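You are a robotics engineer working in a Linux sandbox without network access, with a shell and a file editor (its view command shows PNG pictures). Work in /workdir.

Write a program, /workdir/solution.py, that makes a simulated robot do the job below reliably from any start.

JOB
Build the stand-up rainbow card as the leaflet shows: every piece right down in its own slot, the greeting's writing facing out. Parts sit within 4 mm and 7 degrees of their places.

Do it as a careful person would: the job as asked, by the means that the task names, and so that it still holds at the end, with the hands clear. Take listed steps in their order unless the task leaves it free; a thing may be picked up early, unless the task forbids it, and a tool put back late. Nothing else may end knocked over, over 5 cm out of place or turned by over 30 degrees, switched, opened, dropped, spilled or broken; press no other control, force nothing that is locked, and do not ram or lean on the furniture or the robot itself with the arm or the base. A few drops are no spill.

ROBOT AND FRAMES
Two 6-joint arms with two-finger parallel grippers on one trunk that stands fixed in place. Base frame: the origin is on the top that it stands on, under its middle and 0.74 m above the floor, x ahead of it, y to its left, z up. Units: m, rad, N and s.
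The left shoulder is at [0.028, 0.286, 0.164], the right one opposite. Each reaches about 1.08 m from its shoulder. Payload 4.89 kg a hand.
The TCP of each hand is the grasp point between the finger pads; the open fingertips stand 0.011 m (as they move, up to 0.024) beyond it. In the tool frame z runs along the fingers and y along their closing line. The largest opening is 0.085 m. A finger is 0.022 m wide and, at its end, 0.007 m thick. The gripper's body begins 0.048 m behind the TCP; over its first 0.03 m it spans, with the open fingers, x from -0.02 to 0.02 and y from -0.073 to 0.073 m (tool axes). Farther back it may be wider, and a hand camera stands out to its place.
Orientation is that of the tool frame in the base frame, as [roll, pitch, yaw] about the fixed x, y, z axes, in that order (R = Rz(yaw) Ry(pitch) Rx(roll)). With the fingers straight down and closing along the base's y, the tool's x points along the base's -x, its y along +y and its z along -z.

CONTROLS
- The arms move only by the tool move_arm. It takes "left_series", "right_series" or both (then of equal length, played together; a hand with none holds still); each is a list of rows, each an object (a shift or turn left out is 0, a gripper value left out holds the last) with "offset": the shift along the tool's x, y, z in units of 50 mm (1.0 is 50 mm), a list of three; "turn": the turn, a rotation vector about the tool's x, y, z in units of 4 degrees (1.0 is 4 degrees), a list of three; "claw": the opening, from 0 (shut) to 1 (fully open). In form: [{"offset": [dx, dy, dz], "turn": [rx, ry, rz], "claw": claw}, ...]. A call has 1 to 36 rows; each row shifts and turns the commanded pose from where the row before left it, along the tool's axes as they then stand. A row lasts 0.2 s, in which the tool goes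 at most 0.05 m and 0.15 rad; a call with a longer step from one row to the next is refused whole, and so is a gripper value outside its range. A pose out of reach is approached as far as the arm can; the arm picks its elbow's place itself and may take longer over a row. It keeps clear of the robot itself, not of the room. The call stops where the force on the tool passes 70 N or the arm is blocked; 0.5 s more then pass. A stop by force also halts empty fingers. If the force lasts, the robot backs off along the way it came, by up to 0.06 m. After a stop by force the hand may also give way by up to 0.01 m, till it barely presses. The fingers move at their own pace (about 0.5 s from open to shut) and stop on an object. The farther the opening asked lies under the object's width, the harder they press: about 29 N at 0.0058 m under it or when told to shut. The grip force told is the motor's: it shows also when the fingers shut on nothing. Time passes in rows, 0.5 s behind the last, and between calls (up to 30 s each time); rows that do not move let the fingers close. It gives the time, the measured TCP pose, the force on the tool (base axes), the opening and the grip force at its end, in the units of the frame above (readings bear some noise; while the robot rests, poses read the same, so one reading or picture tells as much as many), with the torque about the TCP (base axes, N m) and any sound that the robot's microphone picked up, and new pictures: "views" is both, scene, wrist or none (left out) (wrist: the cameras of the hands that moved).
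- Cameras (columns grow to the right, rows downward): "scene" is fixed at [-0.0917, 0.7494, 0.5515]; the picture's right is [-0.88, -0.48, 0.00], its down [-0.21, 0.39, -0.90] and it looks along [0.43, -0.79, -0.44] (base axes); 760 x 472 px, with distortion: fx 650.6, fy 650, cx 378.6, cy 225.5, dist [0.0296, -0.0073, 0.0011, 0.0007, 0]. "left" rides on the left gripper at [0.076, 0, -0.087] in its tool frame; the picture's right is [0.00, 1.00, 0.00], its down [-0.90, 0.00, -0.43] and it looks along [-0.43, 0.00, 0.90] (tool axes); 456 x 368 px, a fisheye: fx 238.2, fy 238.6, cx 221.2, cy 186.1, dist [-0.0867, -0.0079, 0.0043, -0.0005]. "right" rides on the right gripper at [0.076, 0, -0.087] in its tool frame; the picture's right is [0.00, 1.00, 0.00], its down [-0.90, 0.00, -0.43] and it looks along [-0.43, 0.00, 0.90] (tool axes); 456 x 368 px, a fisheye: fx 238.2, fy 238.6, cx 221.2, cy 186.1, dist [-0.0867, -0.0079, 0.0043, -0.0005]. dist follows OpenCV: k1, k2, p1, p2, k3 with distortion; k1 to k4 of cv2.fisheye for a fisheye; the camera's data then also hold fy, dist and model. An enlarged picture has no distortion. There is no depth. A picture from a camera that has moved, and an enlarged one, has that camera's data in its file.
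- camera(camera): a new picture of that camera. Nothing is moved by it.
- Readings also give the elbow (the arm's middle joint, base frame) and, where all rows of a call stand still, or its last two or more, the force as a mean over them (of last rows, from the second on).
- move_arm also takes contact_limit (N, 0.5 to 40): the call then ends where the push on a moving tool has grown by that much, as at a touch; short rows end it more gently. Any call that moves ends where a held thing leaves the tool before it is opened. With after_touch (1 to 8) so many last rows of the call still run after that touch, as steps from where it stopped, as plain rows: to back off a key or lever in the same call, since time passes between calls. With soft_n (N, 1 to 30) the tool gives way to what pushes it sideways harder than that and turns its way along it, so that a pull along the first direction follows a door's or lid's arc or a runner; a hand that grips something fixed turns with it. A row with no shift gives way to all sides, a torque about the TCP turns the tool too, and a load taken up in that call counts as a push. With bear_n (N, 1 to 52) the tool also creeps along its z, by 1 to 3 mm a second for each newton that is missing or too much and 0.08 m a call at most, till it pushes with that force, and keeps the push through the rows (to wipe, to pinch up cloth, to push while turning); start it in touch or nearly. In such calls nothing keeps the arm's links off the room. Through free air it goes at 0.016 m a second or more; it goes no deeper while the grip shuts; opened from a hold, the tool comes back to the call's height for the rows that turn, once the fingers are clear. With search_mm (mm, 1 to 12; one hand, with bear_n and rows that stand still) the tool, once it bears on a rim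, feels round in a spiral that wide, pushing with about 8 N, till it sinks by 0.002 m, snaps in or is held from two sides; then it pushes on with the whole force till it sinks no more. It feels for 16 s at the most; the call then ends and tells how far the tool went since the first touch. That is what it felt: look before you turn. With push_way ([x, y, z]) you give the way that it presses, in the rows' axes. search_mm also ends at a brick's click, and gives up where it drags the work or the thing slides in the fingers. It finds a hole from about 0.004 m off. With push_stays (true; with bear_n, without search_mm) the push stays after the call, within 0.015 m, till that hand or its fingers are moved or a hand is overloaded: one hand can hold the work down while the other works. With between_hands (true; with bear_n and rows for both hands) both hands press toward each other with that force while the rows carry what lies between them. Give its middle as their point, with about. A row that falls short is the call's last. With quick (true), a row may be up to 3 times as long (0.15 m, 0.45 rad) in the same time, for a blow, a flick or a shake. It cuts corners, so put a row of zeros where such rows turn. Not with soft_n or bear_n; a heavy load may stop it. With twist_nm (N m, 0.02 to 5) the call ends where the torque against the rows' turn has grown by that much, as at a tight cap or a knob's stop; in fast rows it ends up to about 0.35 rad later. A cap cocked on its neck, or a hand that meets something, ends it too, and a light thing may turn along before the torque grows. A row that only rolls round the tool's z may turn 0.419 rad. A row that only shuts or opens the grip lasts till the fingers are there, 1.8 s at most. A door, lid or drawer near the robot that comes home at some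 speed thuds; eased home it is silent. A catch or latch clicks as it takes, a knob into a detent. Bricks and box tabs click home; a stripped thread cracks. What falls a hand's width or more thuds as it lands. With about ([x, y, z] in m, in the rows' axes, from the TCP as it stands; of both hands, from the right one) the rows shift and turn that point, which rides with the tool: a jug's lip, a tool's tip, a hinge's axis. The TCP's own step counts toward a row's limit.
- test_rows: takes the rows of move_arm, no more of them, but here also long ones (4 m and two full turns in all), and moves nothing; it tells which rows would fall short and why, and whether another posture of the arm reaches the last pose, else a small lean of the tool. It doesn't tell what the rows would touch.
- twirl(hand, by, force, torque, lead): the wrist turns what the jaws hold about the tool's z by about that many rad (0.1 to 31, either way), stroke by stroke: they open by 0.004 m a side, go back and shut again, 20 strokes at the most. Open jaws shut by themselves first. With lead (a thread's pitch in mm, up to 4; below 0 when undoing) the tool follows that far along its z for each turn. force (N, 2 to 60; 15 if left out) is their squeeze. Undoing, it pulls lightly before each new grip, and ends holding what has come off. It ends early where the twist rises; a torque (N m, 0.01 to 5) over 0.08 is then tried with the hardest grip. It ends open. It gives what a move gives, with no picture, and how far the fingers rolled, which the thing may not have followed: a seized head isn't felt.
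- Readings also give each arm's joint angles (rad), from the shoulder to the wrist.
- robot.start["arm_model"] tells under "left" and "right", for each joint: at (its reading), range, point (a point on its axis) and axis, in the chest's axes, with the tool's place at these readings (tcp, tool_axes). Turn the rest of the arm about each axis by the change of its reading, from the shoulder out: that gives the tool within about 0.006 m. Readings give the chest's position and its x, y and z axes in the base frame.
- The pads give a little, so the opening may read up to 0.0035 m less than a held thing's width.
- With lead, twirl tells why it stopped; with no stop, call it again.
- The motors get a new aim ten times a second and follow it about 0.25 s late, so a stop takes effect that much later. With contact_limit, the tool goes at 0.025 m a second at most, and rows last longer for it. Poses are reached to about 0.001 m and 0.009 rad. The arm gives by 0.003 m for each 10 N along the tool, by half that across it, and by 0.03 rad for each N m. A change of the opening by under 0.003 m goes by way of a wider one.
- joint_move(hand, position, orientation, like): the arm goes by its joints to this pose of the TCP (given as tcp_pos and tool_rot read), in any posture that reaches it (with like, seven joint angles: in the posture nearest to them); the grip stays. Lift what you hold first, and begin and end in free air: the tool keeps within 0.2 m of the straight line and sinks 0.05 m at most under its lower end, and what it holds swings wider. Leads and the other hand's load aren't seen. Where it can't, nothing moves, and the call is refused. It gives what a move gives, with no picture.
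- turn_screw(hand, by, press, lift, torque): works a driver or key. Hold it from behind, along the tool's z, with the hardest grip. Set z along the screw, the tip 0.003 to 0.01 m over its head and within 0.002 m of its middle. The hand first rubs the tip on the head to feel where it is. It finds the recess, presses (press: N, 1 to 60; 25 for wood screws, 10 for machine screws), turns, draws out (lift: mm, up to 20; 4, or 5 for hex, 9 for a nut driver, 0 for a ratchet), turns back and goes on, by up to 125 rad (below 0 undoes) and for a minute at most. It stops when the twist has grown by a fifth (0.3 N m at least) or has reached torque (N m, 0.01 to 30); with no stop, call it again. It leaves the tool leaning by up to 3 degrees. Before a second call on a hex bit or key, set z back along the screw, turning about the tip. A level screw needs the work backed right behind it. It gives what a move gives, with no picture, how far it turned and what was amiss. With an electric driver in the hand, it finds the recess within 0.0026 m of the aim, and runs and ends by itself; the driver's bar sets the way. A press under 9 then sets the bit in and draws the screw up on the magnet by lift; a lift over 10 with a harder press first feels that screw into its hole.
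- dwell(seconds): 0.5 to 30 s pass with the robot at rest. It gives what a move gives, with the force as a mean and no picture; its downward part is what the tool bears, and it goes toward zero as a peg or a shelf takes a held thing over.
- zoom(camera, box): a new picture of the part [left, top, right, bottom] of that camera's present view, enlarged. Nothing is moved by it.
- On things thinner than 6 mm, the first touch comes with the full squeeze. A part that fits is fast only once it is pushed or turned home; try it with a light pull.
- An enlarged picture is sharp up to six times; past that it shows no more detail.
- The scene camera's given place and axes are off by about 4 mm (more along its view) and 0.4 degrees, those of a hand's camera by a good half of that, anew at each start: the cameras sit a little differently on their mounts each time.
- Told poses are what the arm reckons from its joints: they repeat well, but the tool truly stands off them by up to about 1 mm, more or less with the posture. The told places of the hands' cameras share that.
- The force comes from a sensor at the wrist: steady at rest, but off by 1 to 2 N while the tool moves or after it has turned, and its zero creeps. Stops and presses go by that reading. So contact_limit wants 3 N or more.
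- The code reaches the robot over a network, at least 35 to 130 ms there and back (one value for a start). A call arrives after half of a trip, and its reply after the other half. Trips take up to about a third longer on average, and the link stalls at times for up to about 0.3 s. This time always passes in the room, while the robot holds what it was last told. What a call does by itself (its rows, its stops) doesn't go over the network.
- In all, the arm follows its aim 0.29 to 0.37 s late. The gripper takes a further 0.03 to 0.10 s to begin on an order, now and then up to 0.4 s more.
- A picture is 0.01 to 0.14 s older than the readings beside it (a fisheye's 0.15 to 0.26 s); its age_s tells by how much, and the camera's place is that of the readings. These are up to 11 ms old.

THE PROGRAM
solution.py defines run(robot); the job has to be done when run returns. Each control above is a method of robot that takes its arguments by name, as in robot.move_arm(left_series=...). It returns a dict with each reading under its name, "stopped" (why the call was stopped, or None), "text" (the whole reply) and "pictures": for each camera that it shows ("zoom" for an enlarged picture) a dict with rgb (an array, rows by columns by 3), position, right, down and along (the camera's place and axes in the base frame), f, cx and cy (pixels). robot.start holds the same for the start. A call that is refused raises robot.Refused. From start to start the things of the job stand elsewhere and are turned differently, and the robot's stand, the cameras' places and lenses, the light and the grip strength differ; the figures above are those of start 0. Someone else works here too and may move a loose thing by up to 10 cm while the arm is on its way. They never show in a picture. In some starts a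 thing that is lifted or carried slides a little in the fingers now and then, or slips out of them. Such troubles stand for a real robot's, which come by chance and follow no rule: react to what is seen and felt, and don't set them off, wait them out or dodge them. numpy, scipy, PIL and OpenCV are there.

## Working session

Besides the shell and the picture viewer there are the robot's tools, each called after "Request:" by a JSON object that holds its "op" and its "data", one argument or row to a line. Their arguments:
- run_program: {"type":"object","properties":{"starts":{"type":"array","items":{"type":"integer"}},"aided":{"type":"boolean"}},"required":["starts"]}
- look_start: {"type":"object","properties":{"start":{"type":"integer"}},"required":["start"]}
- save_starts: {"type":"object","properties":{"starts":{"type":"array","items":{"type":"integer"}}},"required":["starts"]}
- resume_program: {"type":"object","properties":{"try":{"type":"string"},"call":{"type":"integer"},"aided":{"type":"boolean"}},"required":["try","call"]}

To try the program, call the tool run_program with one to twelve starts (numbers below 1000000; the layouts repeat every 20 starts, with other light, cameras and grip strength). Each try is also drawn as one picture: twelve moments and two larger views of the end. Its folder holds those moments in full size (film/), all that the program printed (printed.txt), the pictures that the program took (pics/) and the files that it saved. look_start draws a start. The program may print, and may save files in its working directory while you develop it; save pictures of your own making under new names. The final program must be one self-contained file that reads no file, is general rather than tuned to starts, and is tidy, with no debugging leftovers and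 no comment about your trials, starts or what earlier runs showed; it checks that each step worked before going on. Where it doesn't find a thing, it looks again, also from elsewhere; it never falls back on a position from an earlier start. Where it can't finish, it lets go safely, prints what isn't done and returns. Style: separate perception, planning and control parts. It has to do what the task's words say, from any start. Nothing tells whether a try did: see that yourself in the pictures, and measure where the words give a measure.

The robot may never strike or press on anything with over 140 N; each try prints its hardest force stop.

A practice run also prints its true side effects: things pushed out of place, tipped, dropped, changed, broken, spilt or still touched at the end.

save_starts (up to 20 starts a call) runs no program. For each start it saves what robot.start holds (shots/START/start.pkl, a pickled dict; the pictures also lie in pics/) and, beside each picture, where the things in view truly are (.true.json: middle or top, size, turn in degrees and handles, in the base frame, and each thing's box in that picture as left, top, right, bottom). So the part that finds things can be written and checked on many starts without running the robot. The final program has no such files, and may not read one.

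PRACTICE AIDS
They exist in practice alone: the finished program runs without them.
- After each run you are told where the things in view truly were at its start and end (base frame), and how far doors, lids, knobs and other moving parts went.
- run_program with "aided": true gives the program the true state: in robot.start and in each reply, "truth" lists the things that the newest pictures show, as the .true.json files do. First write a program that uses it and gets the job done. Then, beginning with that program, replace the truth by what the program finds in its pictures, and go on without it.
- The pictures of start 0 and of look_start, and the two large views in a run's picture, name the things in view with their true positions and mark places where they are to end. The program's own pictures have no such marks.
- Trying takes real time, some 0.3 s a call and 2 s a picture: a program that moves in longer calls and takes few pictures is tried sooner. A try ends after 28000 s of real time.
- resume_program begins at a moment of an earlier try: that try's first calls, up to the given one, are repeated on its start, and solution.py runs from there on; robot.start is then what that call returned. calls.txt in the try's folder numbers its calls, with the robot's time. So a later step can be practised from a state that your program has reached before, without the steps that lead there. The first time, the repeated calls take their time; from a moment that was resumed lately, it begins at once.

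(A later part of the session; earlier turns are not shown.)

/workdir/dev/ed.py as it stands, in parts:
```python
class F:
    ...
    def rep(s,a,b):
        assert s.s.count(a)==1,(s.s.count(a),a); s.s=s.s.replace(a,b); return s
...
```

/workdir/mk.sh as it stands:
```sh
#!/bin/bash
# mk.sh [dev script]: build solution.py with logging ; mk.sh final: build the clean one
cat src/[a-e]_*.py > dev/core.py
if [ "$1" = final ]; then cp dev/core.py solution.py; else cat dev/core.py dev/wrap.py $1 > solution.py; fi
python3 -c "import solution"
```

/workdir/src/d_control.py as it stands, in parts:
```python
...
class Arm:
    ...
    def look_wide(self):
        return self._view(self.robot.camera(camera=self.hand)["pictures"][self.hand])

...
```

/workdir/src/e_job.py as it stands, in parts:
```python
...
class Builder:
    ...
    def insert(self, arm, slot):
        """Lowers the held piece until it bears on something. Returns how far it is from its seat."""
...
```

```bash
cd /workdir && cat src/d_control.py
```

```text
# ======================================================================================
# Control
# ======================================================================================

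FULL_GAP = 85 * MM
MAX_ROWS = 36
PLAY = np.repeat((1.2 * MM, 0.007), 3)


class Slipped(Trouble):
    """A held piece has left the fingers."""


def rows_along(start, path):
    rows = []
    for before, after in zip([start] + path, path):
        change = twist(inv(before) @ after)
        rows.append({"offset": (change[:3] / (50 * MM)).tolist(), "turn": (change[3:] / (4 * DEG)).tolist()})
    return rows


class Arm:
    """One hand with its camera.

    `aim` follows the pose that the robot was last told and `tool` is the measured one.
    `piece` is what the fingers hold and `hold` its pose in the tool's frame.
    """

    def __init__(self, robot, hand):
        self.robot, self.hand = robot, hand
        self.mount, self.white = NOMINAL_MOUNT, np.ones(3)
        self.lens = robot.start["pictures"][hand]
        self.piece, self.hold = None, None
        self._read(robot.start)
        self.aim = self.tool

    @property
    def load(self):
        return self.piece and (self.piece, self.hold)

    def _read(self, reply):
        turn = Rotation.from_euler("xyz", reply[f"{self.hand}_tool_rot"]).as_rotvec()
        self.tool = pose(reply[f"{self.hand}_tcp_pos"], turn)
        self.force = np.array(reply.get(f"{self.hand}_mean force", reply[f"{self.hand}_force"]))
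        self.gap = reply[f"{self.hand}_finger_gap"]
        self.stopped = reply["stopped"]

    def _play(self, rows, **options):
        self._read(self.robot.move_arm(**{f"{self.hand}_series": rows}, **options))

    def follow(self, path, gap=None, limit=None, rest=2):
        """Moves through these poses, one a row. False if the robot stopped or fell short."""
        path = list(path) + [path[-1]] * rest
        options = {"contact_limit": limit} if limit else {}
        for first in range(0, len(path), MAX_ROWS):
            part = path[first:first + MAX_ROWS]
            rows = rows_along(self.aim, part)
            if gap is not None and first == 0:
                rows[0]["claw"] = gap / FULL_GAP
            self._play(rows, **options)
            misses = [twist(inv(tool) @ self.tool) for tool in [self.aim] + part]
            arrived = not self.stopped and np.all(np.abs(misses[-1]) < 6 * PLAY)
            row = len(part) if arrived else np.argmin(np.linalg.norm(misses / PLAY, axis=1))
            excess = misses[row] - np.clip(misses[row], -PLAY, PLAY)
            self.aim = ([self.aim] + part)[row] @ pose(excess[:3], excess[3:])
            if self.piece and self.gap < THICKNESS / 2:
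                self.piece = None
                raise Slipped("it slipped out of the fingers")
            if not arrived:
                return False
        return True

    def glide(self, goal, step=45 * MM, **options):
        return self.follow(line(self.aim, goal, step), **options)

    def aim_for(self, goal):
        """The aim that takes the measured pose to this goal."""
        return goal @ inv(self.tool) @ self.aim

    def set_gap(self, gap):
        self._play([{"claw": gap / FULL_GAP}, {}, {}])

    def release(self, gap=RELEASE_GAP):
        self.piece = None
        self.set_gap(gap)

    def can_follow(self, path):
        stride = len(path) // (MAX_ROWS - 1) + 1
        rows = rows_along(self.aim, path[::-1][::stride][::-1])
        return "fall short" not in self.robot.test_rows(**{f"{self.hand}_series": rows})["text"]

    def _view(self, picture):
        return View(picture, self.tool @ self.mount, self.white, self.tool, self.gap)

    def look_wide(self):
        return self._view(self.robot.camera(camera=self.hand)["pictures"][self.hand])

    def look_at(self, points, margin=0.06):
        """An enlarged, undistorted picture of these points and that angle around them."""
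        lens = self._view(self.lens)
        pixels = lens.project(np.reshape(points, (-1, 3)))
        reach = np.array([0.75, 0.68]) * lens.focal
        low = np.clip(pixels.min(axis=0) - margin * lens.focal, lens.centre - reach, lens.centre + reach - 80)
        high = np.clip(pixels.max(axis=0) + margin * lens.focal, low + 80, lens.centre + reach)
        box = [int(round(value)) for value in (*low, *high)]
        return self._view(self.robot.zoom(camera=self.hand, box=box)["pictures"]["zoom"])
```

```bash
cd /workdir && cat src/e_job.py
```

```text
# ======================================================================================
# The job
# ======================================================================================

CALIBRATION_VIEWS = ((0, 50, 220, -120), (50, -20, 110, -120), (0, 30, 110, 0),
                     (60, 0, 220, 0), (-20, -50, 220, 120), (40, 20, 110, 120))


class Builder:
    def __init__(self, robot):
        chest = np.array(robot.start["chest position"])
        self.robot = robot
        self.kit = Kit()
        self.arms = {hand: Arm(robot, hand) for hand in HANDS}
        self.models = {hand: Kinematics(robot.start["arm_model"][hand], chest) for hand in HANDS}
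        self.last_hand = "right"

    def room(self, ignored=None):
        return Surroundings(self.kit, self.models, ignored)

    # ---- moving about

    def make_way(self, hand, path):
        """Takes the other arm out of this hand's path. False if it can't go anywhere."""
        other = self.arms[OTHER[hand]]
        aside = self.room().way_aside(other.hand, other.aim, other.gap, self.arms[hand].aim, path)
        return aside is not None and (not aside or other.follow(aside, rest=0))

    def travel(self, arm, goal, gap=None, ignored=None):
        """Goes to above the goal, with the way down to it left free by the other arm."""
        path = self.room(ignored).route(arm.hand, arm.aim, goal, gap or arm.gap, arm.load)
        if path is None or not self.make_way(arm.hand, path + line(path[-1], goal)):
            raise Trouble("there is no free way")
        if not arm.follow(path, gap=gap, rest=3):
            raise Trouble(f"the arm did not arrive ({arm.stopped})")

    # ---- finding things

    def find(self, arm, wide_view, board, centre, reach, slack=1.0):
        """Searches for a board and checks each likely place in an enlarged picture."""
        known = [other for other in self.kit.boards if other is not board and other.pose is not None]
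        for guesses in search_board(wide_view, board, centre, reach, known):
            view = arm.look_at([board.faces(guess) for guess in guesses], margin=0.12)
            closer = next(search_board(view, board, guesses[0][:2, 3], 0.05, known), [])
            frame = locate_board(view, board, self.kit.pieces, closer or guesses, slack)
            if frame is not None:
                board.pose = frame
                return True
        return False

    def survey(self):
        """Finds the three boards from high up, looking again from other places if need be."""
        for arm in self.arms.values():
            arm.glide(raised(arm.aim, 0.42 - arm.aim[2, 3]), gap=PICK_GAP, rest=0)
        for x, y in ((0.40, 0.22), (0.48, 0.15), (0.42, 0.40)):
            for arm in sorted(self.arms.values(), key=lambda arm: self.models[arm.hand].side * arm.aim[1, 3]):
                model = self.models[arm.hand]
                spot = looking_down((x, model.side * y, 0.42))
                arm.follow(model.sweep(arm.aim, spot) or line(arm.aim, spot), rest=3)
            for arm in self.arms.values():
                view = arm.look_wide()
                cast = table_white(view)
                arm.white, view.rgb = arm.white * cast, view.rgb / np.float32(cast)
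                for board in self.kit.boards:
                    if board.pose is None:
                        self.find(arm, view, board, (0.3, view.eye[1]), 0.3, slack=6)
            if all(board.pose is not None for board in self.kit.boards):
                return
        raise Trouble("not found: " + ", ".join(board.name for board in self.kit.boards if board.pose is None))

    def sight(self, arm, board, slack=1.0):
        """Looks at a board where it was. Returns the view, or None if the board doesn't show there."""
        view = arm.look_at(board.faces(board.pose))
        for _ in range(2):
            frame, support = fit_board(view, board, board.pose, self.kit.pieces, slack)
        if support < 0.6:
            return None
        board.pose = frame
        return view

    def find_again(self, arm, board, slack=1.0):
        """Searches for a board that has been moved, from ever higher up."""
        for height in (0.0, 0.30, 0.45):
            if height > arm.aim[2, 3]:
                arm.glide(raised(arm.aim, height - arm.aim[2, 3]), rest=3)
            if self.find(arm, arm.look_wide(), board, board.pose[:2, 3], 0.15, slack):
                return
        raise Trouble(f"the {board.name} is not seen")

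    def come_to(self, arm, board, goal, slack=1.0, **options):
        """Travels to goal(), a pose over the board, anew if the board turns out to have moved.

        Returns the last view of the board.
        """
        for attempt in range(5):
            expected = goal()
            self.travel(arm, expected, **options)
            view = self.sight(arm, board, slack)
            if view is None:
                self.find_again(arm, board, slack)
                continue
            if arm.piece:
                arm.hold = inv(arm.tool) @ fit_edge_on(view, arm.piece, arm.tool @ arm.hold)
            if np.linalg.norm(goal()[:3, 3] - arm.aim[:3, 3]) < 5 * MM:
                return view
            above = raised(goal(), max(arm.aim[2, 3] - goal()[2, 3], 0))
            if not arm.follow(line(arm.aim, above) + line(above, goal(), 25 * MM), rest=3):
                raise Trouble(f"the arm did not get down ({arm.stopped})")
            close_view = self.sight(arm, board, slack)
            if close_view or attempt >= 2:
                return close_view or view
        raise Trouble(f"the {board.name} keeps moving")

    def calibrate(self, arm):
        """Finds how the camera sits on the hand, by looking at the base with the wrist turned."""
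        base = self.kit.base
        for _ in range(3):
            tools, sightings = [], []
            for *offset, roll in CALIBRATION_VIEWS:
                spot = self.room().viewpoint(arm.hand, base.pose[:3, 3], np.array(offset) * MM, roll * DEG)
                if spot is None:
                    continue
                direct = self.models[arm.hand].sweep(arm.aim, spot)
                if not (tools and direct and self.room().is_free(arm.hand, direct, arm.gap, margin=10 * MM)):
                    self.travel(arm, spot)
                    direct = line(arm.aim, spot)
                arm.follow(direct, rest=3)
                view = self.sight(arm, base, slack=20)
                if view is None:
                    self.find_again(arm, base, slack=20)
                    break
                tools.append(view.tool)
                sightings.append(inv(view.pose) @ base.pose)
            if len(tools) >= 4:
                mount, misfit = solve_mount(tools, sightings)
                if misfit < 6:
                    arm.mount, base.pose = mount, tools[-1] @ mount @ sightings[-1] if view else base.pose
                    return
        raise Trouble(f"the {arm.hand} camera's place could not be measured")

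    def measure_hold(self, arm):
        """Shows the held piece's face to the other hand's camera, to learn how it sits in the fingers."""
        watcher, side = self.arms[OTHER[arm.hand]], self.models[arm.hand].side
        for yaw in sorted((0, np.pi), key=lambda yaw: -np.cos(yaw) * arm.aim[0, 0]):
            self.travel(arm, looking_down((0.36, side * 0.08, 0.42), yaw))
            self.travel(watcher, pose((0.36, -side * 0.08, 0.44), (side * 64 * DEG, 0, 0))
                        @ looking_down((0, 0, 0), -side * np.pi / 2))
            fingers = apply(arm.tool, [(0, 0, -15 * MM)])
            view = watcher.look_at(np.vstack([*arm.piece.faces(arm.tool @ arm.hold), fingers]), margin=0.1)
            hold, support = fit_face_on(view, arm.piece, arm.tool, arm.hold)
            if support > 0.5:
                arm.hold = hold
                return
        raise Trouble("its place in the fingers could not be measured")

    # ---- one piece

    def choose_grip(self, piece):
        room = self.room(ignored=piece)
        for grip in grips_for(piece, room, self.last_hand):
            arm = self.arms[grip.hand]
            taken, placed = piece.slot.seat() @ grip.on_piece, piece.goal.seat() @ grip.on_piece
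            fetch = room.route(arm.hand, arm.aim, taken, PICK_GAP)
            carry = fetch and room.route(arm.hand, taken, placed, THICKNESS, (piece, inv(grip.on_piece)))
            if not carry:
                continue
            fetch += line(fetch[-1], taken)
            whole = fetch + carry + line(carry[-1], placed)
            if self.make_way(arm.hand, whole) and arm.can_follow(fetch) and arm.can_follow(whole):
                return grip
        raise Trouble("no hand can take it there")

    def pick(self, piece):
        """Draws a piece out of its slot. Returns the arm that holds it."""
        grip = self.choose_grip(piece)
        arm, slot = self.arms[grip.hand], piece.slot
        self.last_hand = grip.hand

        def pinch():
            return slot.seat() @ grip.on_piece

        clear = piece.height + FINGERTIP + 12 * MM - grip.on_piece[2, 3]
        self.come_to(arm, slot.board, lambda: raised(pinch(), clear), gap=PICK_GAP, ignored=piece)
        above = raised(pinch(), clear - 5 * MM)
        if not arm.follow([arm.aim_for(tool) for tool in [above] + line(above, pinch(), 5 * MM)], limit=4):
            raise Trouble("the fingers met something")
        before = arm.tool
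        arm.set_gap(0)
        if not THICKNESS / 2 < arm.gap < 2 * THICKNESS:
            arm.release(PICK_GAP)
            raise Trouble("the fingers did not close on it")
        error = twist(inv(pinch()) @ before)
        arm.piece, arm.hold = piece, inv(grip.on_piece @ pose(error[:3] * (1, 0, 1), error[3:] * (0, 1, 0)))
        piece.slot = None
        if not arm.glide(raised(arm.aim, LIFT_OUT), step=4 * MM, limit=8, rest=0):
            raise Trouble("it did not come out of its slot")
        return arm

    def align(self, arm, target):
        """Brings the held piece's foot to the target; the arm takes small steps only from afar."""
        for attempt in range(6):
            error = twist(inv(target) @ arm.tool @ arm.hold)
            sideways = abs(error[1]) + arm.piece.half_foot * abs(error[5])
            if max(sideways / 0.3, abs(error[0]) / 0.4, abs(error[2]) / 1.0) < MM * (1 + 0.2 * attempt):
                break
            tilt = error[3:5] * (np.abs(error[3:5]) > 0.008)
            gain = 1.0 if attempt == 0 else 0.6
            goal = target @ pose(-gain * error[:3], -gain * np.r_[tilt, error[5]]) @ inv(target) @ arm.aim
            aside = target @ pose((2 * MM, 2 * MM, 4 * MM), (0, 0, 0.02)) @ inv(target) @ goal
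            if not arm.follow(line(arm.aim, aside, 5 * MM) + [aside] + line(aside, goal, 3 * MM), limit=3.5):
                return False
        return True

    def insert(self, arm, slot):
        """Lowers the held piece until it bears on something. Returns how far it is from its seat."""
        def remaining():
            return (inv(slot.seat()) @ arm.tool @ arm.hold)[2, 3]

        free = arm.force[2]
        for height, step, limit, bearing in ((13.5, 1.5, 4, 1.8), (10, 1, 8, 2.5), (2, 2.5, 6, 2.5),
                                             (-1.5, 1, 10, 1.0), (-3, 1, 10, 1.0)):
            arrived = arm.glide(raised(arm.aim, height * MM - remaining()), step=step * MM, limit=limit)
            if not arrived or arm.force[2] - free > bearing:
                break
        return remaining()

    def press_down(self, arm, piece):
        """Presses on a standing piece's top with the shut fingertips. Returns how high it stands."""
        x = 0 if piece.half_foot > 0.85 * piece.half_width or piece.height < 0.17 else piece.pinches[0, 0]
        top = apply(piece.slot.seat(), (x, 0, piece.height))
        corner = np.array([-11 * MM * np.clip(10 * arm.aim[2, 0], -1, 1), 0, FINGERTIP])

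        def aim_at(height):
            return pose(top + (0, 0, height) - apply(arm.tool, corner)) @ arm.aim

        arm.glide(aim_at(SLOT_DEPTH + 3 * MM), gap=0.0, step=20 * MM, rest=3)
        for _ in range(2):
            arm.glide(aim_at(2 * MM), step=2 * MM, limit=8)
            arm.glide(aim_at(-1.5 * MM), step=MM, limit=12)
            height = apply(arm.tool, corner)[2] - top[2]
            if height < 1.5 * MM:
                break
        arm.glide(raised(arm.aim, 20 * MM), step=10 * MM)
        return height

    def place(self, arm, slot):
        """Puts the held piece right down into the slot and lets go of it."""
        piece = arm.piece

        def hover():
            return raised(slot.seat(), LIFT_OUT + 5 * MM) @ inv(arm.hold)

        shifts = [(0, 0), (0, 0), (1, 0), (-1, 0), (0, 0.8), (0, -0.8), (2, 0), (-2, 0)]
        for tries in (2, 2, 6, 8, 8):
            self.come_to(arm, slot.board, hover)
            for x, y in shifts[:tries]:
                aligned = self.align(arm, slot.seat() @ pose((x * MM, y * MM, SLOT_DEPTH + 2.5 * MM)))
                remaining = self.insert(arm, slot) if aligned else np.inf
                if remaining < 7 * MM:
                    return self.let_go(arm, slot, remaining)
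                arm.glide(raised(arm.aim, hover()[2, 3] - arm.aim[2, 3]), step=4 * MM, rest=3)
                if remaining > SLOT_DEPTH + 1.5 * MM or self.sight(arm, slot.board) is None:
                    break
            self.measure_hold(arm)
        raise Trouble("it does not go into its slot")

    def let_go(self, arm, slot, remaining):
        """Leaves the piece in the slot, and makes sure that it stands there right down."""
        piece = arm.piece
        clear = piece.height + FINGERTIP + 18 * MM - inv(arm.hold)[2, 3]
        arm.release()
        piece.slot = slot
        arm.glide(raised(arm.aim, clear), step=10 * MM)
        view = self.sight(arm, slot.board)
        if view:
            piece_support(view, piece, slot.seat())
        if abs(remaining) > 1.2 * MM and self.press_down(arm, piece) > 2 * MM:
            raise Trouble("it is not right down")

    def build(self):
        self.survey()
        for arm in self.arms.values():
            self.calibrate(arm)
        for piece in self.kit.pieces:
            try:
                self.place(self.pick(piece), piece.goal)
            except Slipped as trouble:
                print(piece.name, trouble)
                self.arms[self.last_hand].look_wide()


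def run(robot):
    Builder(robot).build()
```

```bash
cd /workdir && cat src/b_see.py && cat dev/wrap.py
```

```text
# ======================================================================================
# Perception
# ======================================================================================

NOMINAL_MOUNT = pose((0.076, 0, -0.0875), (0, -25.5 * DEG, 0)) @ pose(turn=(0, 0, 90 * DEG))
FINGERTIP = 24 * MM


def gripper_prisms(gap):
    """The hand in its tool frame, as rows of (x from, x to, z from, z to, half y at each z)."""
    g = gap / 2 / MM
    return MM * np.array([(-11, 11, 12, 24, g + 6.5, g + 6.5),
                          (-11, 11, -19, 12, g + 12.5, g + 12.5),
                          (-11, 11, -59, -19, 62 + g / 2, g + 28),
                          (-11, 11, -92, -59, 48, 64 + g / 2),
                          (-20, 20, -78, -19, 24, g + 15),
                          (-58, 38, -150, -78, 40, 40),
                          (38, 98, -128, -78, 22, 22)])


def finger_solids(tool, gap):
    return [[apply(tool, [(x0, -y, z), (x1, -y, z), (x1, y, z), (x0, y, z)]) for y, z in ((y0, z0), (y1, z1))]
            for x0, x1, z0, z1, y0, y1 in gripper_prisms(gap)[:3]]


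class View:
    """A hand camera's picture and pose; `white` is the colour that this camera gives to grey."""

    def __init__(self, picture, frame, white, tool, gap):
        self.pose, self.tool, self.gap = frame, tool, gap
        self.rgb = picture["rgb"].astype(np.float32) / np.float32(white)
        self.focal = np.array([picture["f"], picture.get("fy", picture["f"])])
        self.centre = np.array([picture["cx"], picture["cy"]]) - 0.5
        self.fisheye = picture["dist"] if picture.get("model") == "fisheye" else None

    @property
    def eye(self):
        return self.pose[:3, 3]

    def pixel_size(self, frame):
        return np.linalg.norm(self.eye - frame[:3, 3]) / self.focal[0]

    def evened(self):
        """The picture with its dark parts brightened, so that edges count alike in light and shade."""
        return 16 * np.sqrt(self.rgb + 4)

    def project(self, points):
        local = (points - self.eye) @ self.pose[:3, :3]
        if self.fisheye is None:
            scale = 1 / np.maximum(local[..., 2], 1e-3)
        else:
            radius = np.hypot(local[..., 0], local[..., 1]) + 1e-9
            angle = np.arctan2(radius, local[..., 2])
            scale = angle * np.polyval([*self.fisheye[::-1], 1], angle ** 2) / radius
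        return self.centre + self.focal * local[..., :2] * scale[..., None]

    def without(self, solids):
        """The picture with NaN on the hand and on these solids, each given by two end faces."""
        hidden = np.zeros(self.rgb.shape[:2], np.uint8)
        for faces in itertools.chain(solids, finger_solids(self.tool, self.gap)):
            first, second = (np.clip(self.project(face), -2e4, 2e4).astype(np.int32) for face in faces)
            sides = np.stack([first, np.roll(first, 1, 0), np.roll(second, 1, 0), second], axis=1)
            for polygon in (first, second, *sides):
                cv2.fillPoly(hidden, [polygon], 1)
        hidden = cv2.dilate(hidden, np.ones((3, 3), np.uint8))
        return np.where(hidden[..., None] > 0, np.float32("nan"), self.rgb)


def sample(image, pixels):
    """The image at a 2D array of pixel positions; NaN outside it."""
    return cv2.remap(image, pixels.astype(np.float32), None, cv2.INTER_LINEAR,
                     borderMode=cv2.BORDER_CONSTANT, borderValue=(np.nan,) * 3)


def hue(rgb):
    """Colour without its brightness."""
    return rgb / (np.sum(rgb, axis=-1, keepdims=True) + 1e-6)


def likeness(rgb, colour):
    """About 1 where the hue is that of this colour, 0 where it is grey or another."""
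    wanted, seen = hue(colour) - 1 / 3, hue(rgb + 5) - 1 / 3
    share = seen @ wanted / (wanted @ wanted)
    return np.clip(2 * share - 0.4, 0, 1) * np.clip(5 * (unit(seen) @ unit(wanted)) - 3.3, 0, 1)


def ground_grid(centre, reach, spacing, height):
    steps = np.arange(-reach, reach + spacing / 2, spacing)
    x, y = np.meshgrid(centre[0] + steps, centre[1] + steps)
    return np.dstack([x, y, np.full_like(x, height)])


def table_white(view):
    """The camera's colour cast, from the commonest hue on the table top under it."""
    hues = hue(sample(cv2.blur(view.rgb, (5, 5)), view.project(ground_grid((0.25, 0), 0.25, 0.01, 0))))
    hues = hues[np.isfinite(hues).all(axis=-1)]
    near = cdist(hues, hues) < 0.015
    return 3 * hues[near[np.argmax(near.sum(axis=1))]].mean(axis=0)


def search_board(view, board, centre, reach, known=()):
    """The places where a board's shape fits a top view best, each as rough poses four ways round."""
    spacing, border = 2.5 * MM, 15 * MM
    radius = np.linalg.norm(board.size / 2 + border)
    grid = ground_grid(centre, reach + radius, spacing, BOARD_HEIGHT)
    seen = sample(view.without(other.faces(other.pose) for other in known), view.project(grid))
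    top_view = np.nan_to_num(likeness(seen, board.colour), nan=0.2).astype(np.float32)
    patch = ground_grid((0, 0), round(radius / spacing) * spacing, spacing, 0)
    yaws = np.arange(0, 180, 2) * DEG
    scores = []
    for yaw in yaws:
        beyond = (np.abs(apply(pose(turn=(0, 0, -yaw)), patch)[..., :2]) - board.size / 2).max(axis=-1)
        inside = (beyond < 0) * (0.3 + (beyond > -border))
        outside = (beyond > 0) & (beyond < border)
        template = inside / inside.sum() - outside / outside.sum()
        scores.append(cv2.matchTemplate(top_view, template.astype(np.float32), cv2.TM_CCORR))
    scores = np.array(scores)
    middles = grid[len(patch) // 2:, len(patch) // 2:][:scores.shape[1], :scores.shape[2]]
    for _ in range(2):
        if scores.max() < 0.25:
            return
        _, row, column = np.unravel_index(scores.argmax(), scores.shape)
        near = np.linalg.norm(middles - middles[row, column], axis=-1) < 0.09
        local, guesses = scores[:, near], []
        for _ in range(2):
            k, place = np.unravel_index(local.argmax(), local.shape)
            guesses += [pose(middles[near][place], (0, 0, yaws[k] - turn)) for turn in (0, np.pi)]
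            local[np.cos(2 * (yaws - yaws[k])) > 0] = -1
        yield guesses
        scores[:, near] = 0


def board_edges(board, eye):
    """Points, tangents and normals (away from its colour) of a board's edges that this eye can see."""
    def rectangle(middle, size):
        for axis, sign in itertools.product((0, 1), (1, -1)):
            normal, along = sign * np.eye(3)[axis], np.eye(3)[1 - axis]
            half = size[1 - axis] / 2 - 1.5 * MM
            stations = np.linspace(-half, half, max(3, int(half / (2 * MM))))
            yield middle + normal * size[axis] / 2 + np.outer(stations, along), along, normal

    edges = [(points, along, -normal) for slot in board.slots
             for points, along, normal in rectangle((slot.x, slot.y, 0), (slot.length, SLOT_WIDTH))]
    for points, along, normal in rectangle((0, 0, 0), board.size):
        side_shown = (eye - points[0]) @ normal > 0
        edges.append((points - (0, 0, BOARD_HEIGHT * side_shown), along, normal))
    return np.hstack([np.broadcast_arrays(*edge) for edge in edges])


def across_edges(view, points, tangents, normals):
    """The pixels of edge points, and there the unit directions across the edges."""
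    pixels = view.project(points)
    across = unit(view.project(points + 1e-4 * tangents) - pixels)[:, ::-1] * (1, -1)
    outward = np.sum((view.project(points + 1e-4 * normals) - pixels) * across, axis=1)
    return pixels, across * np.sign(outward)[:, None]


def peaks(strength, steps):
    """For each row, where its greatest value lies and how great it is; 0 if it lies at an end."""
    best = np.nan_to_num(strength[:, 1:-1]).argmax(axis=1) + 1
    before, peak, after = (strength[np.arange(len(best)), best + k] for k in (-1, 0, 1))
    found = (peak >= before) & (peak >= after)
    shift = (before - after) / (2 * np.minimum(before - 2 * peak + after, -1e-9))
    return steps[best] + np.where(found, shift, 0) * (steps[1] - steps[0]), np.where(found, peak, 0)


def edge_strength(slope):
    """A one-channel image has to fall outward at an edge; a colour image may change in any way."""
    return -slope if slope.ndim == 2 else np.linalg.norm(slope, axis=2)


def search_edges(view, edges, frames, axes, step, image, masked):
    """Which of the frames, shifted up to 12 steps along two of its axes, puts the edges on the image's."""
    points, tangents, normals = edges[:, ::edges.shape[1] // 150 + 1]
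    scale = step / view.pixel_size(frames[0])
    blurred = cv2.GaussianBlur(image, (0, 0), 0.8 * scale)
    blurred[np.isnan(masked[..., 0])] = np.nan
    shifts = step * np.array(list(itertools.product(range(-12, 13), repeat=2))) @ np.eye(3)[list(axes)]
    best, best_score = frames[0], -np.inf
    for frame in frames:
        placed, turn = apply(frame, points), frame[:3, :3].T
        across = across_edges(view, placed, tangents @ turn, normals @ turn)[1] * scale / 2
        pixels = view.project(placed + (shifts @ turn)[:, None])
        slope = sample(blurred, pixels + across) - sample(blurred, pixels - across)
        scores = np.nansum(np.tanh(edge_strength(slope) / 12), axis=1)
        if scores.max() > best_score:
            best, best_score = frame @ pose(shifts[scores.argmax()]), scores.max()
    return best


def fit_edges(view, edges, frame, spans, image, masked, prior):
    """Moves a frame until its edges lie on those of the image, searched within shrinking spans.

    Returns the frame, and which of the edge points are visible and which agree with it.
    """
    points, tangents, normals = edges
    for span in spans:
        turn = frame[:3, :3].T
        pixels, across = across_edges(view, apply(frame, points), tangents @ turn, normals @ turn)
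        steps = np.arange(-span - 1.5, span + 1.6, 0.5)
        lines = pixels[:, None] + steps[:, None] * across[:, None]
        slope = ndimage.gaussian_filter1d(sample(image, lines), 2.0, axis=1, order=1, mode="nearest")
        offset, strength = peaks(edge_strength(slope)[:, 2:-2], steps[2:-2])
        visible = np.isfinite(sample(masked[..., 0], lines)[:, np.abs(steps) < 2.1]).all(axis=1)
        used = visible & (strength > 0.7)
        agree = np.zeros(len(points), bool)
        if used.sum() < 12:
            break
        found = (pixels + offset[:, None] * across)[used]

        def errors(moved):
            return np.sum((view.project(apply(moved, points[used])) - found) * across[used], axis=1)

        def residuals(change):
            moved = frame @ pose(change[:3], change[3:])
            error = errors(moved) / (span / 4)
            return np.r_[np.sign(error) * np.sqrt(np.log1p(error ** 2)), prior(moved)]

        change = least_squares(residuals, np.zeros(6), x_scale=1e-3, max_nfev=20).x
        frame = frame @ pose(change[:3], change[3:])
        agree[used] = np.abs(errors(frame)) < 0.6 * span
    return frame, visible, agree


def held_near(guess, centre, spreads):
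    """A prior for fit_edges: shifts (mm) and turns (mrad) about a point of the frame stay this small."""
    return lambda frame: twist(pose(-centre) @ inv(guess) @ frame @ pose(centre)) / (MM * np.array(spreads))


def behind_pieces(view, board, frame, pieces):
    """The picture with NaN where standing pieces hide the board, if it has this pose."""
    return view.without(piece.faces(piece.slot.seat(frame if piece.slot.board is board else None))
                        for piece in pieces
                        if piece.slot and (piece.slot.board is board or piece.slot.board.pose is not None))


def fit_board(view, board, guess, pieces, slack=1.0):
    """Refines a board's pose on its edges. Returns it with the share of the edges that agree."""
    def prior(frame):
        level = np.r_[(frame[2, 3] - BOARD_HEIGHT) / (0.4 * MM), frame[:2, 2] / 0.0006]
        return np.r_[level / slack, twist(inv(guess) @ frame) / np.repeat((0.01, 0.1), 3)]

    masked = behind_pieces(view, board, guess, pieces)
    edges = board_edges(board, apply(inv(guess), view.eye))
    pixel = view.pixel_size(guess)
    spans = np.maximum((4, 3, 2, 1.5), np.array([5, 2.5, 1.5, 1]) * MM / pixel)
    frame, visible, agree = fit_edges(view, edges, guess, spans, view.rgb @ board.tint, masked, prior)
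    ends = edges[2][:, 0] != 0
    return frame, min(agree[kind].sum() / max(visible[kind].sum(), 25) for kind in (ends, ~ends))


def fit_edge_on(view, piece, frame):
    """Corrects the plane of a held piece, which the camera of its own hand sees as a narrow strip."""
    eye = apply(inv(frame), view.eye)
    edges = piece.silhouette(eye, 1.5 * MM)
    sight_lines = (edges[0] - eye) * (1, 0, 1)
    distance = np.linalg.norm(sight_lines, axis=1)
    covers = cdist(unit(sight_lines), unit(sight_lines)) * distance < MM
    shown = ~(covers & (distance < distance[:, None] - 5 * MM)).any(axis=1)
    pinch = apply(inv(frame) @ view.tool, (0, 0, FINGERTIP - 8 * MM))
    prior = held_near(frame, pinch, (0.01, 0.15, 0.01, 2, 0.01, 2))
    return fit_edges(view, edges[:, shown], frame, (2.5, 1.5), view.evened(), view.without([]), prior)[0]


def fit_fingers(view, tool):
    """Where the other hand's shut fingers appear, seen from their flat side."""
    side = np.sign(apply(inv(tool), view.eye)[1])
    flanks = [(MM * np.array([11 * x, 8 * side, z]), (0, 0, 1), (x, 0, 0)) for x in (-1, 1) for z in range(-10, 19)]
    spans = np.maximum(1.5, np.array([3, 1.5, 1]) * MM / view.pixel_size(tool))
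    prior = held_near(tool, np.zeros(3), (2, 0.01, 0.01, 0.01, 0.5, 0.01))
    frame, _, agree = fit_edges(view, np.array(flanks).swapaxes(0, 1), tool, spans,
                                -view.evened().max(axis=2), view.without([]), prior)
    return frame if agree.mean() > 0.4 else tool


def fit_face_on(view, piece, tool, hold):
    """How a piece sits in the other hand, which shows its face. Returns that and the fit's support."""
    tool = fit_fingers(view, tool)
    guess = tool @ hold
    image, masked = view.evened(), view.without(finger_solids(tool, THICKNESS))
    edges = piece.silhouette(apply(inv(guess), view.eye), 2 * MM)
    pinch = apply(inv(hold), (0, 0, FINGERTIP - 8 * MM))
    turned = [guess @ turned_about(pinch, (0, angle, 0)) for angle in np.arange(-15, 15.1, 0.5) * DEG]
    frame = search_edges(view, edges, turned, (0, 2), MM, image, masked)
    spans = np.maximum(1.5, np.array([2.5, 1.5, 1]) * MM / view.pixel_size(guess))
    prior = held_near(frame, pinch, (5, 0.3, 5, 0.3, 50, 0.3))
    frame, visible, agree = fit_edges(view, edges, frame, spans, image, masked, prior)
    change = twist(pose(-pinch) @ inv(guess) @ frame @ pose(pinch))
    slide = pose(change[:3] * (1, 0, 1)) @ turned_about(pinch, change[3:] * (0, 1, 0))
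    return hold @ slide, agree.sum() / max(visible.sum(), len(agree) / 2)


def piece_support(view, piece, frame):
    """The share of a piece's upper rim that shows its colour, if the piece has this pose."""
    points, normals = piece.rim(2 * MM)
    eye = apply(inv(frame), view.eye)
    shown = (np.sum(unit(eye - points) * normals, axis=1) > 0.3) & (points[:, 2] > piece.height * 0.6)
    if not shown.any():
        return 0.0
    colours = sample(view.without([]), view.project(apply(frame, points[shown]))[None])[0]
    colours = colours[np.isfinite(colours).all(axis=1)]
    wanted = hue(piece.colour)
    tolerance = 0.04 + 0.45 * np.linalg.norm(wanted - 1 / 3)
    return np.sum(np.linalg.norm(hue(colours) - wanted, axis=1) < tolerance) / max(len(colours), 4)


def locate_board(view, board, pieces, guesses, slack=1.0):
    """The best fit of a board from rough poses; None unless it and its pieces are plainly seen."""
    best, best_score = None, 0.0
    for guess in guesses:
        turned = [guess @ pose(turn=(0, 0, angle)) for angle in np.arange(-6, 7, 1.5) * DEG]
        frame = search_edges(view, board_edges(board, apply(inv(guess), view.eye)), turned, (0, 1), 2.2 * MM,
                             view.rgb @ board.tint, behind_pieces(view, board, guess, pieces))
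        frame, _ = fit_board(view, board, frame, pieces, slack)
        frame, support = fit_board(view, board, frame, pieces, slack)
        shown = np.mean([piece_support(view, piece, piece.slot.seat(frame))
                         for piece in pieces if piece.slot and piece.slot.board is board] or [1])
        if support > 0.6 and shown > 0.2 and support + shown > best_score:
            best, best_score = frame, support + shown
    return best


def solve_mount(tools, sightings):
    """The camera's pose on the tool, from tool poses and one board's poses in the camera's frame."""
    first = tools[0] @ NOMINAL_MOUNT @ sightings[0]
    noise = MM * np.array([0.15, 0.15, 0.2, 1.5, 1.5, 0.7])
    tolerance = MM * np.array([3, 3, 3, 4, 4, 4])

    def unpack(x):
        return NOMINAL_MOUNT @ pose(x[:3], x[3:6]), first @ pose(x[6:9], x[9:])

    def residuals(x):
        mount, board = unpack(x)
        errors = [twist(inv(board) @ tool @ mount @ seen) / noise for tool, seen in zip(tools, sightings)]
        level = np.r_[(board[2, 3] - BOARD_HEIGHT) / (0.6 * MM), board[:2, 2] / 0.002]
        return np.r_[np.ravel(errors), level, x[:6] / tolerance]

    result = least_squares(residuals, np.zeros(12), x_scale=1e-3)
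    return unpack(result.x)[0], np.abs(result.fun).max()




# ---------------- development logging (not part of the final program)
import pickle as _pk, traceback as _tb, time as _tm
_LOG=[];_TXT=[];_S={'n':0,'t':0,'depth':0}
np.set_printoptions(suppress=True,linewidth=220,precision=2)
def _say(*a): _TXT.append(f"[{_S['n']} {_S['t']}] "+' '.join(str(x) for x in a))
class _Robot:
    def __init__(s,r): s._r=r; s.start=r.start; s.Refused=r.Refused
    def __getattr__(s,name):
        f=getattr(s._r,name)
        def call(**k):
            _S['n']+=1
            t0=_tm.time();s0=_S['t'];r=f(**k);_S.setdefault('real',[]).append((name,r.get('time_s',s0)-s0,_tm.time()-t0))
            _S['t']=r.get('time_s',_S['t'])
            for p in r['pictures'].values(): p['call']=_S['n']
            _LOG.append(('call',_S['n'],name,k,{a:b for a,b in r.items() if a not in('pictures',)}))
            if name=='move_arm':
                h='left' if 'left_series' in k else 'right'
                snd=[l for l in r['text'].split('\n') if 'sound' in l or 'heard' in l or 'short' in l]
                _say('   move',h[0],len(k[h+'_series']),k.get('contact_limit',''),np.array(r[h+'_tcp_pos'])*1e3,'F',r.get(h+'_mean force',r[h+'_force']),'gap',r[h+'_finger_gap'],r[h+'_finger_force'],(r['stopped'] or '').replace('the force on the tool changed by as much as was asked; the commanded pose now lies on the row\'s line, as far along as the tool got','TOUCH'),*snd)
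            if name=='test_rows' and 'fall short' in r['text']: _say('   TEST',r['text'][:200])
            return r
        return call
def _fmt(v):
    if isinstance(v,np.ndarray) and v.shape==(4,4): return str(twist(v)*1e3)
    if isinstance(v,(Piece,Board)): return v.name
    if isinstance(v,Slot): return v.board.name
    if isinstance(v,Arm): return v.hand
    if isinstance(v,Grip): return f'Grip({v.hand} x{v.on_piece[0,3]*1e3:.0f} side{np.sign(v.on_piece[0,0])} lean{-np.degrees(np.arcsin(v.on_piece[2,0])):.0f} cost{v.cost:.1f})'
    if isinstance(v,(float,np.floating)): return f'{v:.4f}'
    if isinstance(v,tuple): return '('+', '.join(_fmt(x) for x in v)+')'
    if isinstance(v,(list,View,Builder)) or callable(v): return ''
    return str(v)
def _strip(v):
    if isinstance(v,View): return ('view',v.call,v.pose,v.white_,v.tool,v.gap)
    if isinstance(v,Board): return ('board',v.name,v.pose)
    if isinstance(v,Piece): return ('piece',v.name)
    if isinstance(v,list) and v and isinstance(v[0],Piece): return ('pieces',[None if p.slot is None else 'home' if p.slot is p.home else 'goal' for p in v],[b.pose for b in _S['b'].kit.boards])
    if hasattr(v,'__dataclass_fields__'): return dict(v.__dict__)
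    return v
def _trace(owner,name,keep=False,enter=False):
    f=getattr(owner,name,None) if owner else globals().get(name)
    if f is None: return
    def g(*a,**k):
        if enter: _say('>',name,*[_fmt(x) for x in a])
        rec=[_strip(x) for x in a] if keep else None
        t0=_tm.process_time()
        try: r=f(*a,**k)
        except Trouble as e:
            _say('!',name,repr(e)); raise
        if keep: _LOG.append(('fn',_S['n'],name,rec,k,_strip(r)))
        if name=='fit_edge_on': _say('  edge_on',twist(inv(a[2])@r)*1e3); return r
        if name=='fit_fingers': _say('  fingers',twist(inv(a[1])@r)*1e3); return r
        if name=='fit_face_on': _say('  face_on',twist(inv(a[3])@r[0])*1e3,r[1]); return r
        if not(enter and r is None): _say(' ',name,*[_fmt(x) for x in a if isinstance(x,(Piece,Board))],'->',_fmt(r),'cpu %.1f'%(_tm.process_time()-t0))
        return r
    setattr(owner,name,g) if owner else globals().__setitem__(name,g)
_vi=View.__init__
def _vinit(s,picture,frame,white,*a,**k):
    _vi(s,picture,frame,white,*a,**k); s.call=picture.get('call',0); s.white_=white
View.__init__=_vinit
_bi=Builder.__init__
def _binit(s,r): _bi(s,r); _S['b']=s
Builder.__init__=_binit
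for _n in ('locate_board','solve_mount','fit_board','fit_edge_on','fit_face_on','piece_stands','writing_shown','find_lying'): _trace(None,_n,keep=True)
for _n in ('table_white','fit_fingers'): _trace(None,_n)
for _n in ('survey','calibrate','choose_grip','pick','place','align','insert','measure_hold','press_down','let_go','find_again','verify','recover','settle','inspect'): _trace(Builder,_n,enter=_n not in('align','insert','choose_grip'))
_run=run
def run(robot):
    t0=_tm.time()
    try:
        (globals().get('_dev') or _run)(_Robot(robot))
    except Exception:
        _say(_tb.format_exc()); print(_tb.format_exc()[-150:])
    finally:
        _say('real',round(_tm.time()-t0),{n:np.sum([(1,b,c) for a,b,c in _S.get('real',[]) if a==n],axis=0) for n in('move_arm','zoom','camera','test_rows')})
        open('trace.txt','w').write('\n'.join(_TXT)+'\n'); _pk.dump(_LOG,open('log.pkl','wb'))
```

```bash
cd /workdir && cat dev/ed.py dev/lg.py dev/plan_test.py dev/why.py dev/u3.py dev/u4.py; ls runs
```

```text
class F:
    def __init__(s,n):
        import glob; s.p=(glob.glob(f'/workdir/src/{n}_*.py') or [n])[0]; s.s=open(s.p).read()
    def rep(s,a,b):
        assert s.s.count(a)==1,(s.s.count(a),a); s.s=s.s.replace(a,b); return s
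    def between(s,a,b,new):
        i=s.s.index(a); j=s.s.index(b,i) if b else len(s.s); s.s=s.s[:i]+new+s.s[j:]; return s
    def __enter__(s): return s
    def __exit__(s,t,*a):
        if t is None: open(s.p,'w').write(s.s)
import glob,json,pickle,sys,os
from core import *
import core
from sheet import sheet
np.set_printoptions(suppress=True,linewidth=220,precision=2)
class Run:
    def __init__(s,name):
        a,_,b=str(name).partition(":");s.dir=glob.glob(f"runs/{int(a):03d}_start{b or chr(42)}")[0]
        s.log=pickle.load(open(s.dir+'/log.pkl','rb'))
        s.calls={l[1]:l for l in s.log if l[0]=='call'}
        files=sorted((f for f in glob.glob(s.dir+'/pics/*.png') if not os.path.basename(f).startswith('000')),key=lambda f:int(os.path.basename(f).split('_')[0]))
        ns=[n for n,l in s.calls.items() if l[2] in('zoom','camera')]
        s.files=dict(zip(ns[::-1],files[::-1]))
    def pic(s,n):
        p=json.load(open(s.files[n][:-4]+'.json'));p['rgb']=cv2.imread(s.files[n])[:,:,::-1];return p
    def view(s,rec):
        v=View(s.pic(rec[1]),rec[2],rec[3],rec[4],rec[5]);v.call=rec[1];return v
    def fn(s,name): return [l for l in s.log if l[0]=='fn' and l[2]==name]
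    def kit(s,rec):
        k=Kit()
        for p,w in zip(k.pieces,rec[1]): p.slot=w and getattr(p,w)
        for b,f in zip(k.boards,rec[2]): b.pose=f
        return k
def bgr(view,scale=1,gamma=1):
    im=(255*(np.clip(view.rgb[:,:,::-1],0,255)/255)**(1/gamma)).astype(np.uint8)
    return np.ascontiguousarray(cv2.resize(im,None,fx=scale,fy=scale,interpolation=cv2.INTER_CUBIC))
def dots(im,view,pts,col=(255,0,255),scale=1):
    for u,v in (view.project(pts)+.5)*scale-.5:
        if 0<=u<im.shape[1]-1 and 0<=v<im.shape[0]-1: im[int(round(v)),int(round(u))]=col
def draw_board(im,view,board,frame,pieces=(),scale=1):
    dots(im,view,apply(frame,board_edges(board,apply(inv(frame),view.eye))[0]),(255,0,255),scale)
    for p in pieces:
        if p.slot and p.slot.board is board:
            for y in (-1.5e-3,1.5e-3): dots(im,view,apply(frame@pose((p.slot.x,p.slot.y+y,-SLOT_DEPTH)),p.rim(2e-3)[0]),(255,255,0),scale)
def topview(view,frame,half=(.125,.135),res=.0005,step=10,z=0):
    xs=np.arange(-half[0],half[0],res);ys=np.arange(half[1],-half[1],-res)
    X,Y=np.meshgrid(xs,ys);im=np.nan_to_num(sample(view.rgb,view.project(apply(frame,np.dstack([X,Y,0*X+z])))))
    im=np.ascontiguousarray(np.clip(im,0,255).astype(np.uint8)[:,:,::-1]);ov=im.copy()
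    if step:
        for v in np.arange(-300,300,step):
            i=int(round((v/1e3-xs[0])/res));j=int(round((ys[0]-v/1e3)/res))
            cv2.line(ov,(i,0),(i,2000),(255,255,0),1);cv2.line(ov,(0,j),(2000,j),(255,255,0),1)
        im=cv2.addWeighted(im,.85,ov,.15,0)
        for v in np.arange(-300,300,step*2):
            i=int(round((v/1e3-xs[0])/res));j=int(round((ys[0]-v/1e3)/res))
            cv2.putText(im,str(v),(i,10),0,.35,(0,255,255));cv2.putText(im,str(v),(0,j),0,.35,(0,255,255))
    return im
import sys,json,glob,pickle,time
from core import *
import core
np.set_printoptions(suppress=True,linewidth=200,precision=3)
def truth(s):
    T={}
    for f in glob.glob(f'shots/{s}/pics/*.true.json'):
        for t in json.load(open(f))['things']: T[t['name']]=t
    def P(n,dy=0): t=T[n];return pose(t['centre'][:2]+[.019],(0,0,t['yaw']*DEG))@pose((0,dy,0))
    return [P('slotted card base'),P('yellow rainbow arch'),P('greeting banner',.084)]
class R:
    def __init__(s,k): s.start=pickle.load(open(f'shots/{k}/start.pkl','rb'))
def follow(s,path,gap=None,**k):
    for r in rows_along(s.aim,list(path)):
        assert np.linalg.norm(r['offset'])<=1 and np.linalg.norm(r['turn'])*4*DEG<=.15,r
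    s.aim=s.tool=path[-1];s.gap=gap or s.gap;R.rows+=len(path);return True
if __name__=='__main__':
  Arm.follow=follow;Arm.can_follow=lambda s,p:True
  for k in map(int,sys.argv[1:]):
    b=Builder(R(k));R.rows=0;t0=time.time()
    for bd,p in zip(b.kit.boards,truth(k)): bd.pose=p
    for h,a in b.arms.items():
        a.aim=a.tool=looking_down((.4,.22*b.models[h].side,.42));a.gap=PICK_GAP
    o=[]
    for p in b.kit.pieces:
        try:
            g=b.choose_grip(p);a=b.arms[g.hand]
            b.travel(a,p.slot.seat()@g.on_piece,gap=PICK_GAP,ignored=p);a.aim=raised(p.slot.seat()@g.on_piece,LIFT_OUT);p.slot=None;a.piece,a.hold=p,inv(g.on_piece);a.gap=.003
            b.travel(a,raised(p.goal.seat(),LIFT_OUT)@g.on_piece);a.aim=raised(p.goal.seat()@g.on_piece,.04);a.piece=None;b.last_hand=a.hand
            oa=b.arms[OTHER[a.hand]].aim
            o.append(f"{g.hand[0]}{'+' if g.on_piece[0,0]>0 else '-'}{-np.degrees(np.arcsin(g.on_piece[2,0]))+1e-6:.0f}"+('B' if oa[0,3]<0.1 else ''))
        except Trouble as e: o.append('FAIL:'+p.name+':'+str(e)[:8]);a.piece=None
        p.slot=p.goal
    print(k,*o,R.rows,round(time.time()-t0),flush=True)
from plan_test import *
k,i=int(sys.argv[1]),int(sys.argv[2])
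b=Builder(R(k))
for bd,p in zip(b.kit.boards,truth(k)): bd.pose=p;print(twist(p))
for p in b.kit.pieces[:i]: p.slot=p.goal
p=b.kit.pieces[i];room=b.room(p)
for (x,z,lean),yaw in itertools.product(p.pinches,(0,np.pi)):
    on=pose((x,0,z),(0,lean,0))@looking_down((0,0,FINGERTIP),yaw)
    v=np.array([(room.headroom(h,p.slot.seat()@on,PICK_GAP),room.headroom(h,p.goal.seat()@on,RELEASE_GAP)) for h in HANDS])*1e3
    if v[:,0].max()>-3: print(round(x*1e3),round(lean/DEG),round(yaw),v.round(0).tolist())
from lg import *
r=Run(sys.argv[1]);a,b=int(sys.argv[2]),int(sys.argv[3])
for n,l in r.calls.items():
    if a<=n<=b and l[2]=='move_arm':
        h='left' if 'left_series' in l[3] else 'right';R=l[4]
        print(n,h[0],np.array(R[h+'_tcp_pos'])*1e3,R[h+'_finger_gap'],R.get(h+'_mean force',R[h+'_force']),[(t['name'][:5],t['centre'],t['tilt'],t['foot_top_z'][0]) for t in R.get('truth',[]) if any(k in t['name'] for k in sys.argv[4:])])
from lg import *
r=Run(sys.argv[1]);last=None
for n,l in r.calls.items():
    if l[2]=='move_arm':
        h='left' if 'left_series' in l[3] else 'right';R=l[4]
        if R[h+'_finger_force']>5 and R.get('truth'):
            T=pose(R[h+'_tcp_pos'],Rotation.from_euler('xyz',R[h+'_tool_rot']).as_rotvec())
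            c=[(abs(q[1])+abs(q[0])*.2,t,q) for t in R['truth'] if t['size'][1]<.005 for q in [apply(inv(T),t['centre'])] if q[2]<.13]
            if not c: continue
            d,t,q=min(c,key=lambda x:x[0])
            if d>.012: continue
            if t['name']!=last: print('\n',t['name'][:8],n,end=': ');last=t['name'];q0=q;p=None
            s=f"({(q-q0)[0]*1e3:.0f},{(q-q0)[2]*1e3:.0f},{t['tilt']})".replace('-0','0')
            if s!=p: print(s,end='');p=s
003_start6
004_start6
005_start6
006_start6
007_start103
007_start13
007_start17
008_start6
009_start6
010_start6
011_start6
012_start6
013_start6
014_start13
014_start6
```

```bash
cd /workdir && python3 - <<'E'
import sys; sys.path.insert(0,'dev')
from ed import F
with F('c') as f:
    f.rep("board.size[1] / 2 + 0.008\n","board.size[1] / 2 + 0.045\n")
with F('e') as f:
    f.rep("""            except Slipped as trouble:
                print(piece.name, trouble)
                self.arms[self.last_hand].look_wide()
""","""            except Slipped as trouble:
                print(piece.name, trouble)
                self.arms[self.last_hand].look_wide()
                self.robot.camera(camera="scene")
""")
E
./mk.sh; (python3 dev/plan_test.py 0 1 2 3 4 5 6 7 8 9 > /tmp/p1.txt & python3 dev/plan_test.py 10 11 12 13 14 15 16 17 18 19 > /tmp/p2.txt; wait); cat /tmp/p1.txt /tmp/p2.txt
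```

```text
0 l+0 r+-20 l+20 r+0 r-0 l+0 l+0 l--33 l--40 r+0 r+0 r+0 r+15 l+0 740 5
1 l+0 l+-20 l--20 r+15 r+0 r+0 r+0 l+-33 l+-40 r+0 r+0 r+0 r+15 l+0 834 5
2 r+-15 FAIL:left cloud:no hand  l+20 r+0 r+0 r-0 l+0 l--33 l--40 r+0 r+0 r+0 r+15 l+0 634 5
3 l+0 r+-20 l+20 r+0B r+0B r+0B r+0B l+-33 l+-40 r+0 r+0 r-0 r--15 l+0 885 5
4 l+0 l+-20 l+20 l+15 l+15 l+0 l-0 l--33 l--40 r-0 r-0 r-0 r--15 l+0 793 5
5 r+0 r+-20 l+20 r+0 r+0 r-0 l+0 l--33 l--40 r+0 r+0 r+0 r+15 l+0 749 5
6 r+0 r+-20 l--20 r+0 r+0 r-0 l-0 l--33 l--40 r+0 r+0 r+0 r+15 l-0 492 3
7 l+0 r+-28 l+20 l+0 l-0 l-0 l-0 l--33 l--40 r+0 r+0 r+0 r+15 l+0 640 5
8 l+0 r+-20 l+20 l+0 l+0 l+0 l-0 l+33 l+40 r+0 r+0 r+0 l+15B l+0B 560 4
9 l+-25 FAIL:left cloud:no hand  l--20 l+15 l+0 l+0 l+0 l--33 l--40 r+0 r+0 r+0 r+15 l+0 687 5
10 l+0 r+-20 FAIL:right cloud:no hand  r+0 r+0 l+0 l-0 l-33 l+-40 r+0 r+0 r+0 r+15 l+0 441 4
11 l+0 r+-20 l+20 r+0 r+0 r+0 l+0 l+-40 l+-40 r+0 r+0 r+0 r+15 l+0 856 5
12 l+0 r+-20 l+20 r+0 r+0 r+0 l+0 r--33 l+-40 r+0 r+0 r+0 r+15 l+0 825 5
13 r+0 r+-20 l--20 r+0 r-0 r+0 l-0 l--33 l--40 r+0 r+0 r+0 r+15 l-0 488 3
14 l+0 FAIL:left cloud:no hand  l+20 l+15 l--15 l+0 l-0 l--33 l--40 r+0 r+0 r+0 r+15 l+0 623 5
15 r+0B r+-20B l--40 r+15B r+0B r+0B r-0B l--33 l+-40 r+0 r+0 r+0 r+15 l+0 663 4
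16 l+0 r+-20 l--20 l+15 l+15 l+0 l+0 l--33 l--40 r+0 r+0 r+0 r+15 l+0 783 5
17 l+0 r+-20 l+20 r+0 r+0 l+0 l+0 l--33 l-40 r+0 r+0 r+0 r+15 l+0 827 6
18 r+0 r+-20 r+20 r+0 r-0 r+0 l-0 l--33 l--40 r+0 r+0 r+0 r+15 l-0 520 4
19 r+0 r+-20 l+20 r-0 r-0 r-0 l-0 l-33 l+-40 r-0 r-0 r-0 r--15 l+0 759 4
```

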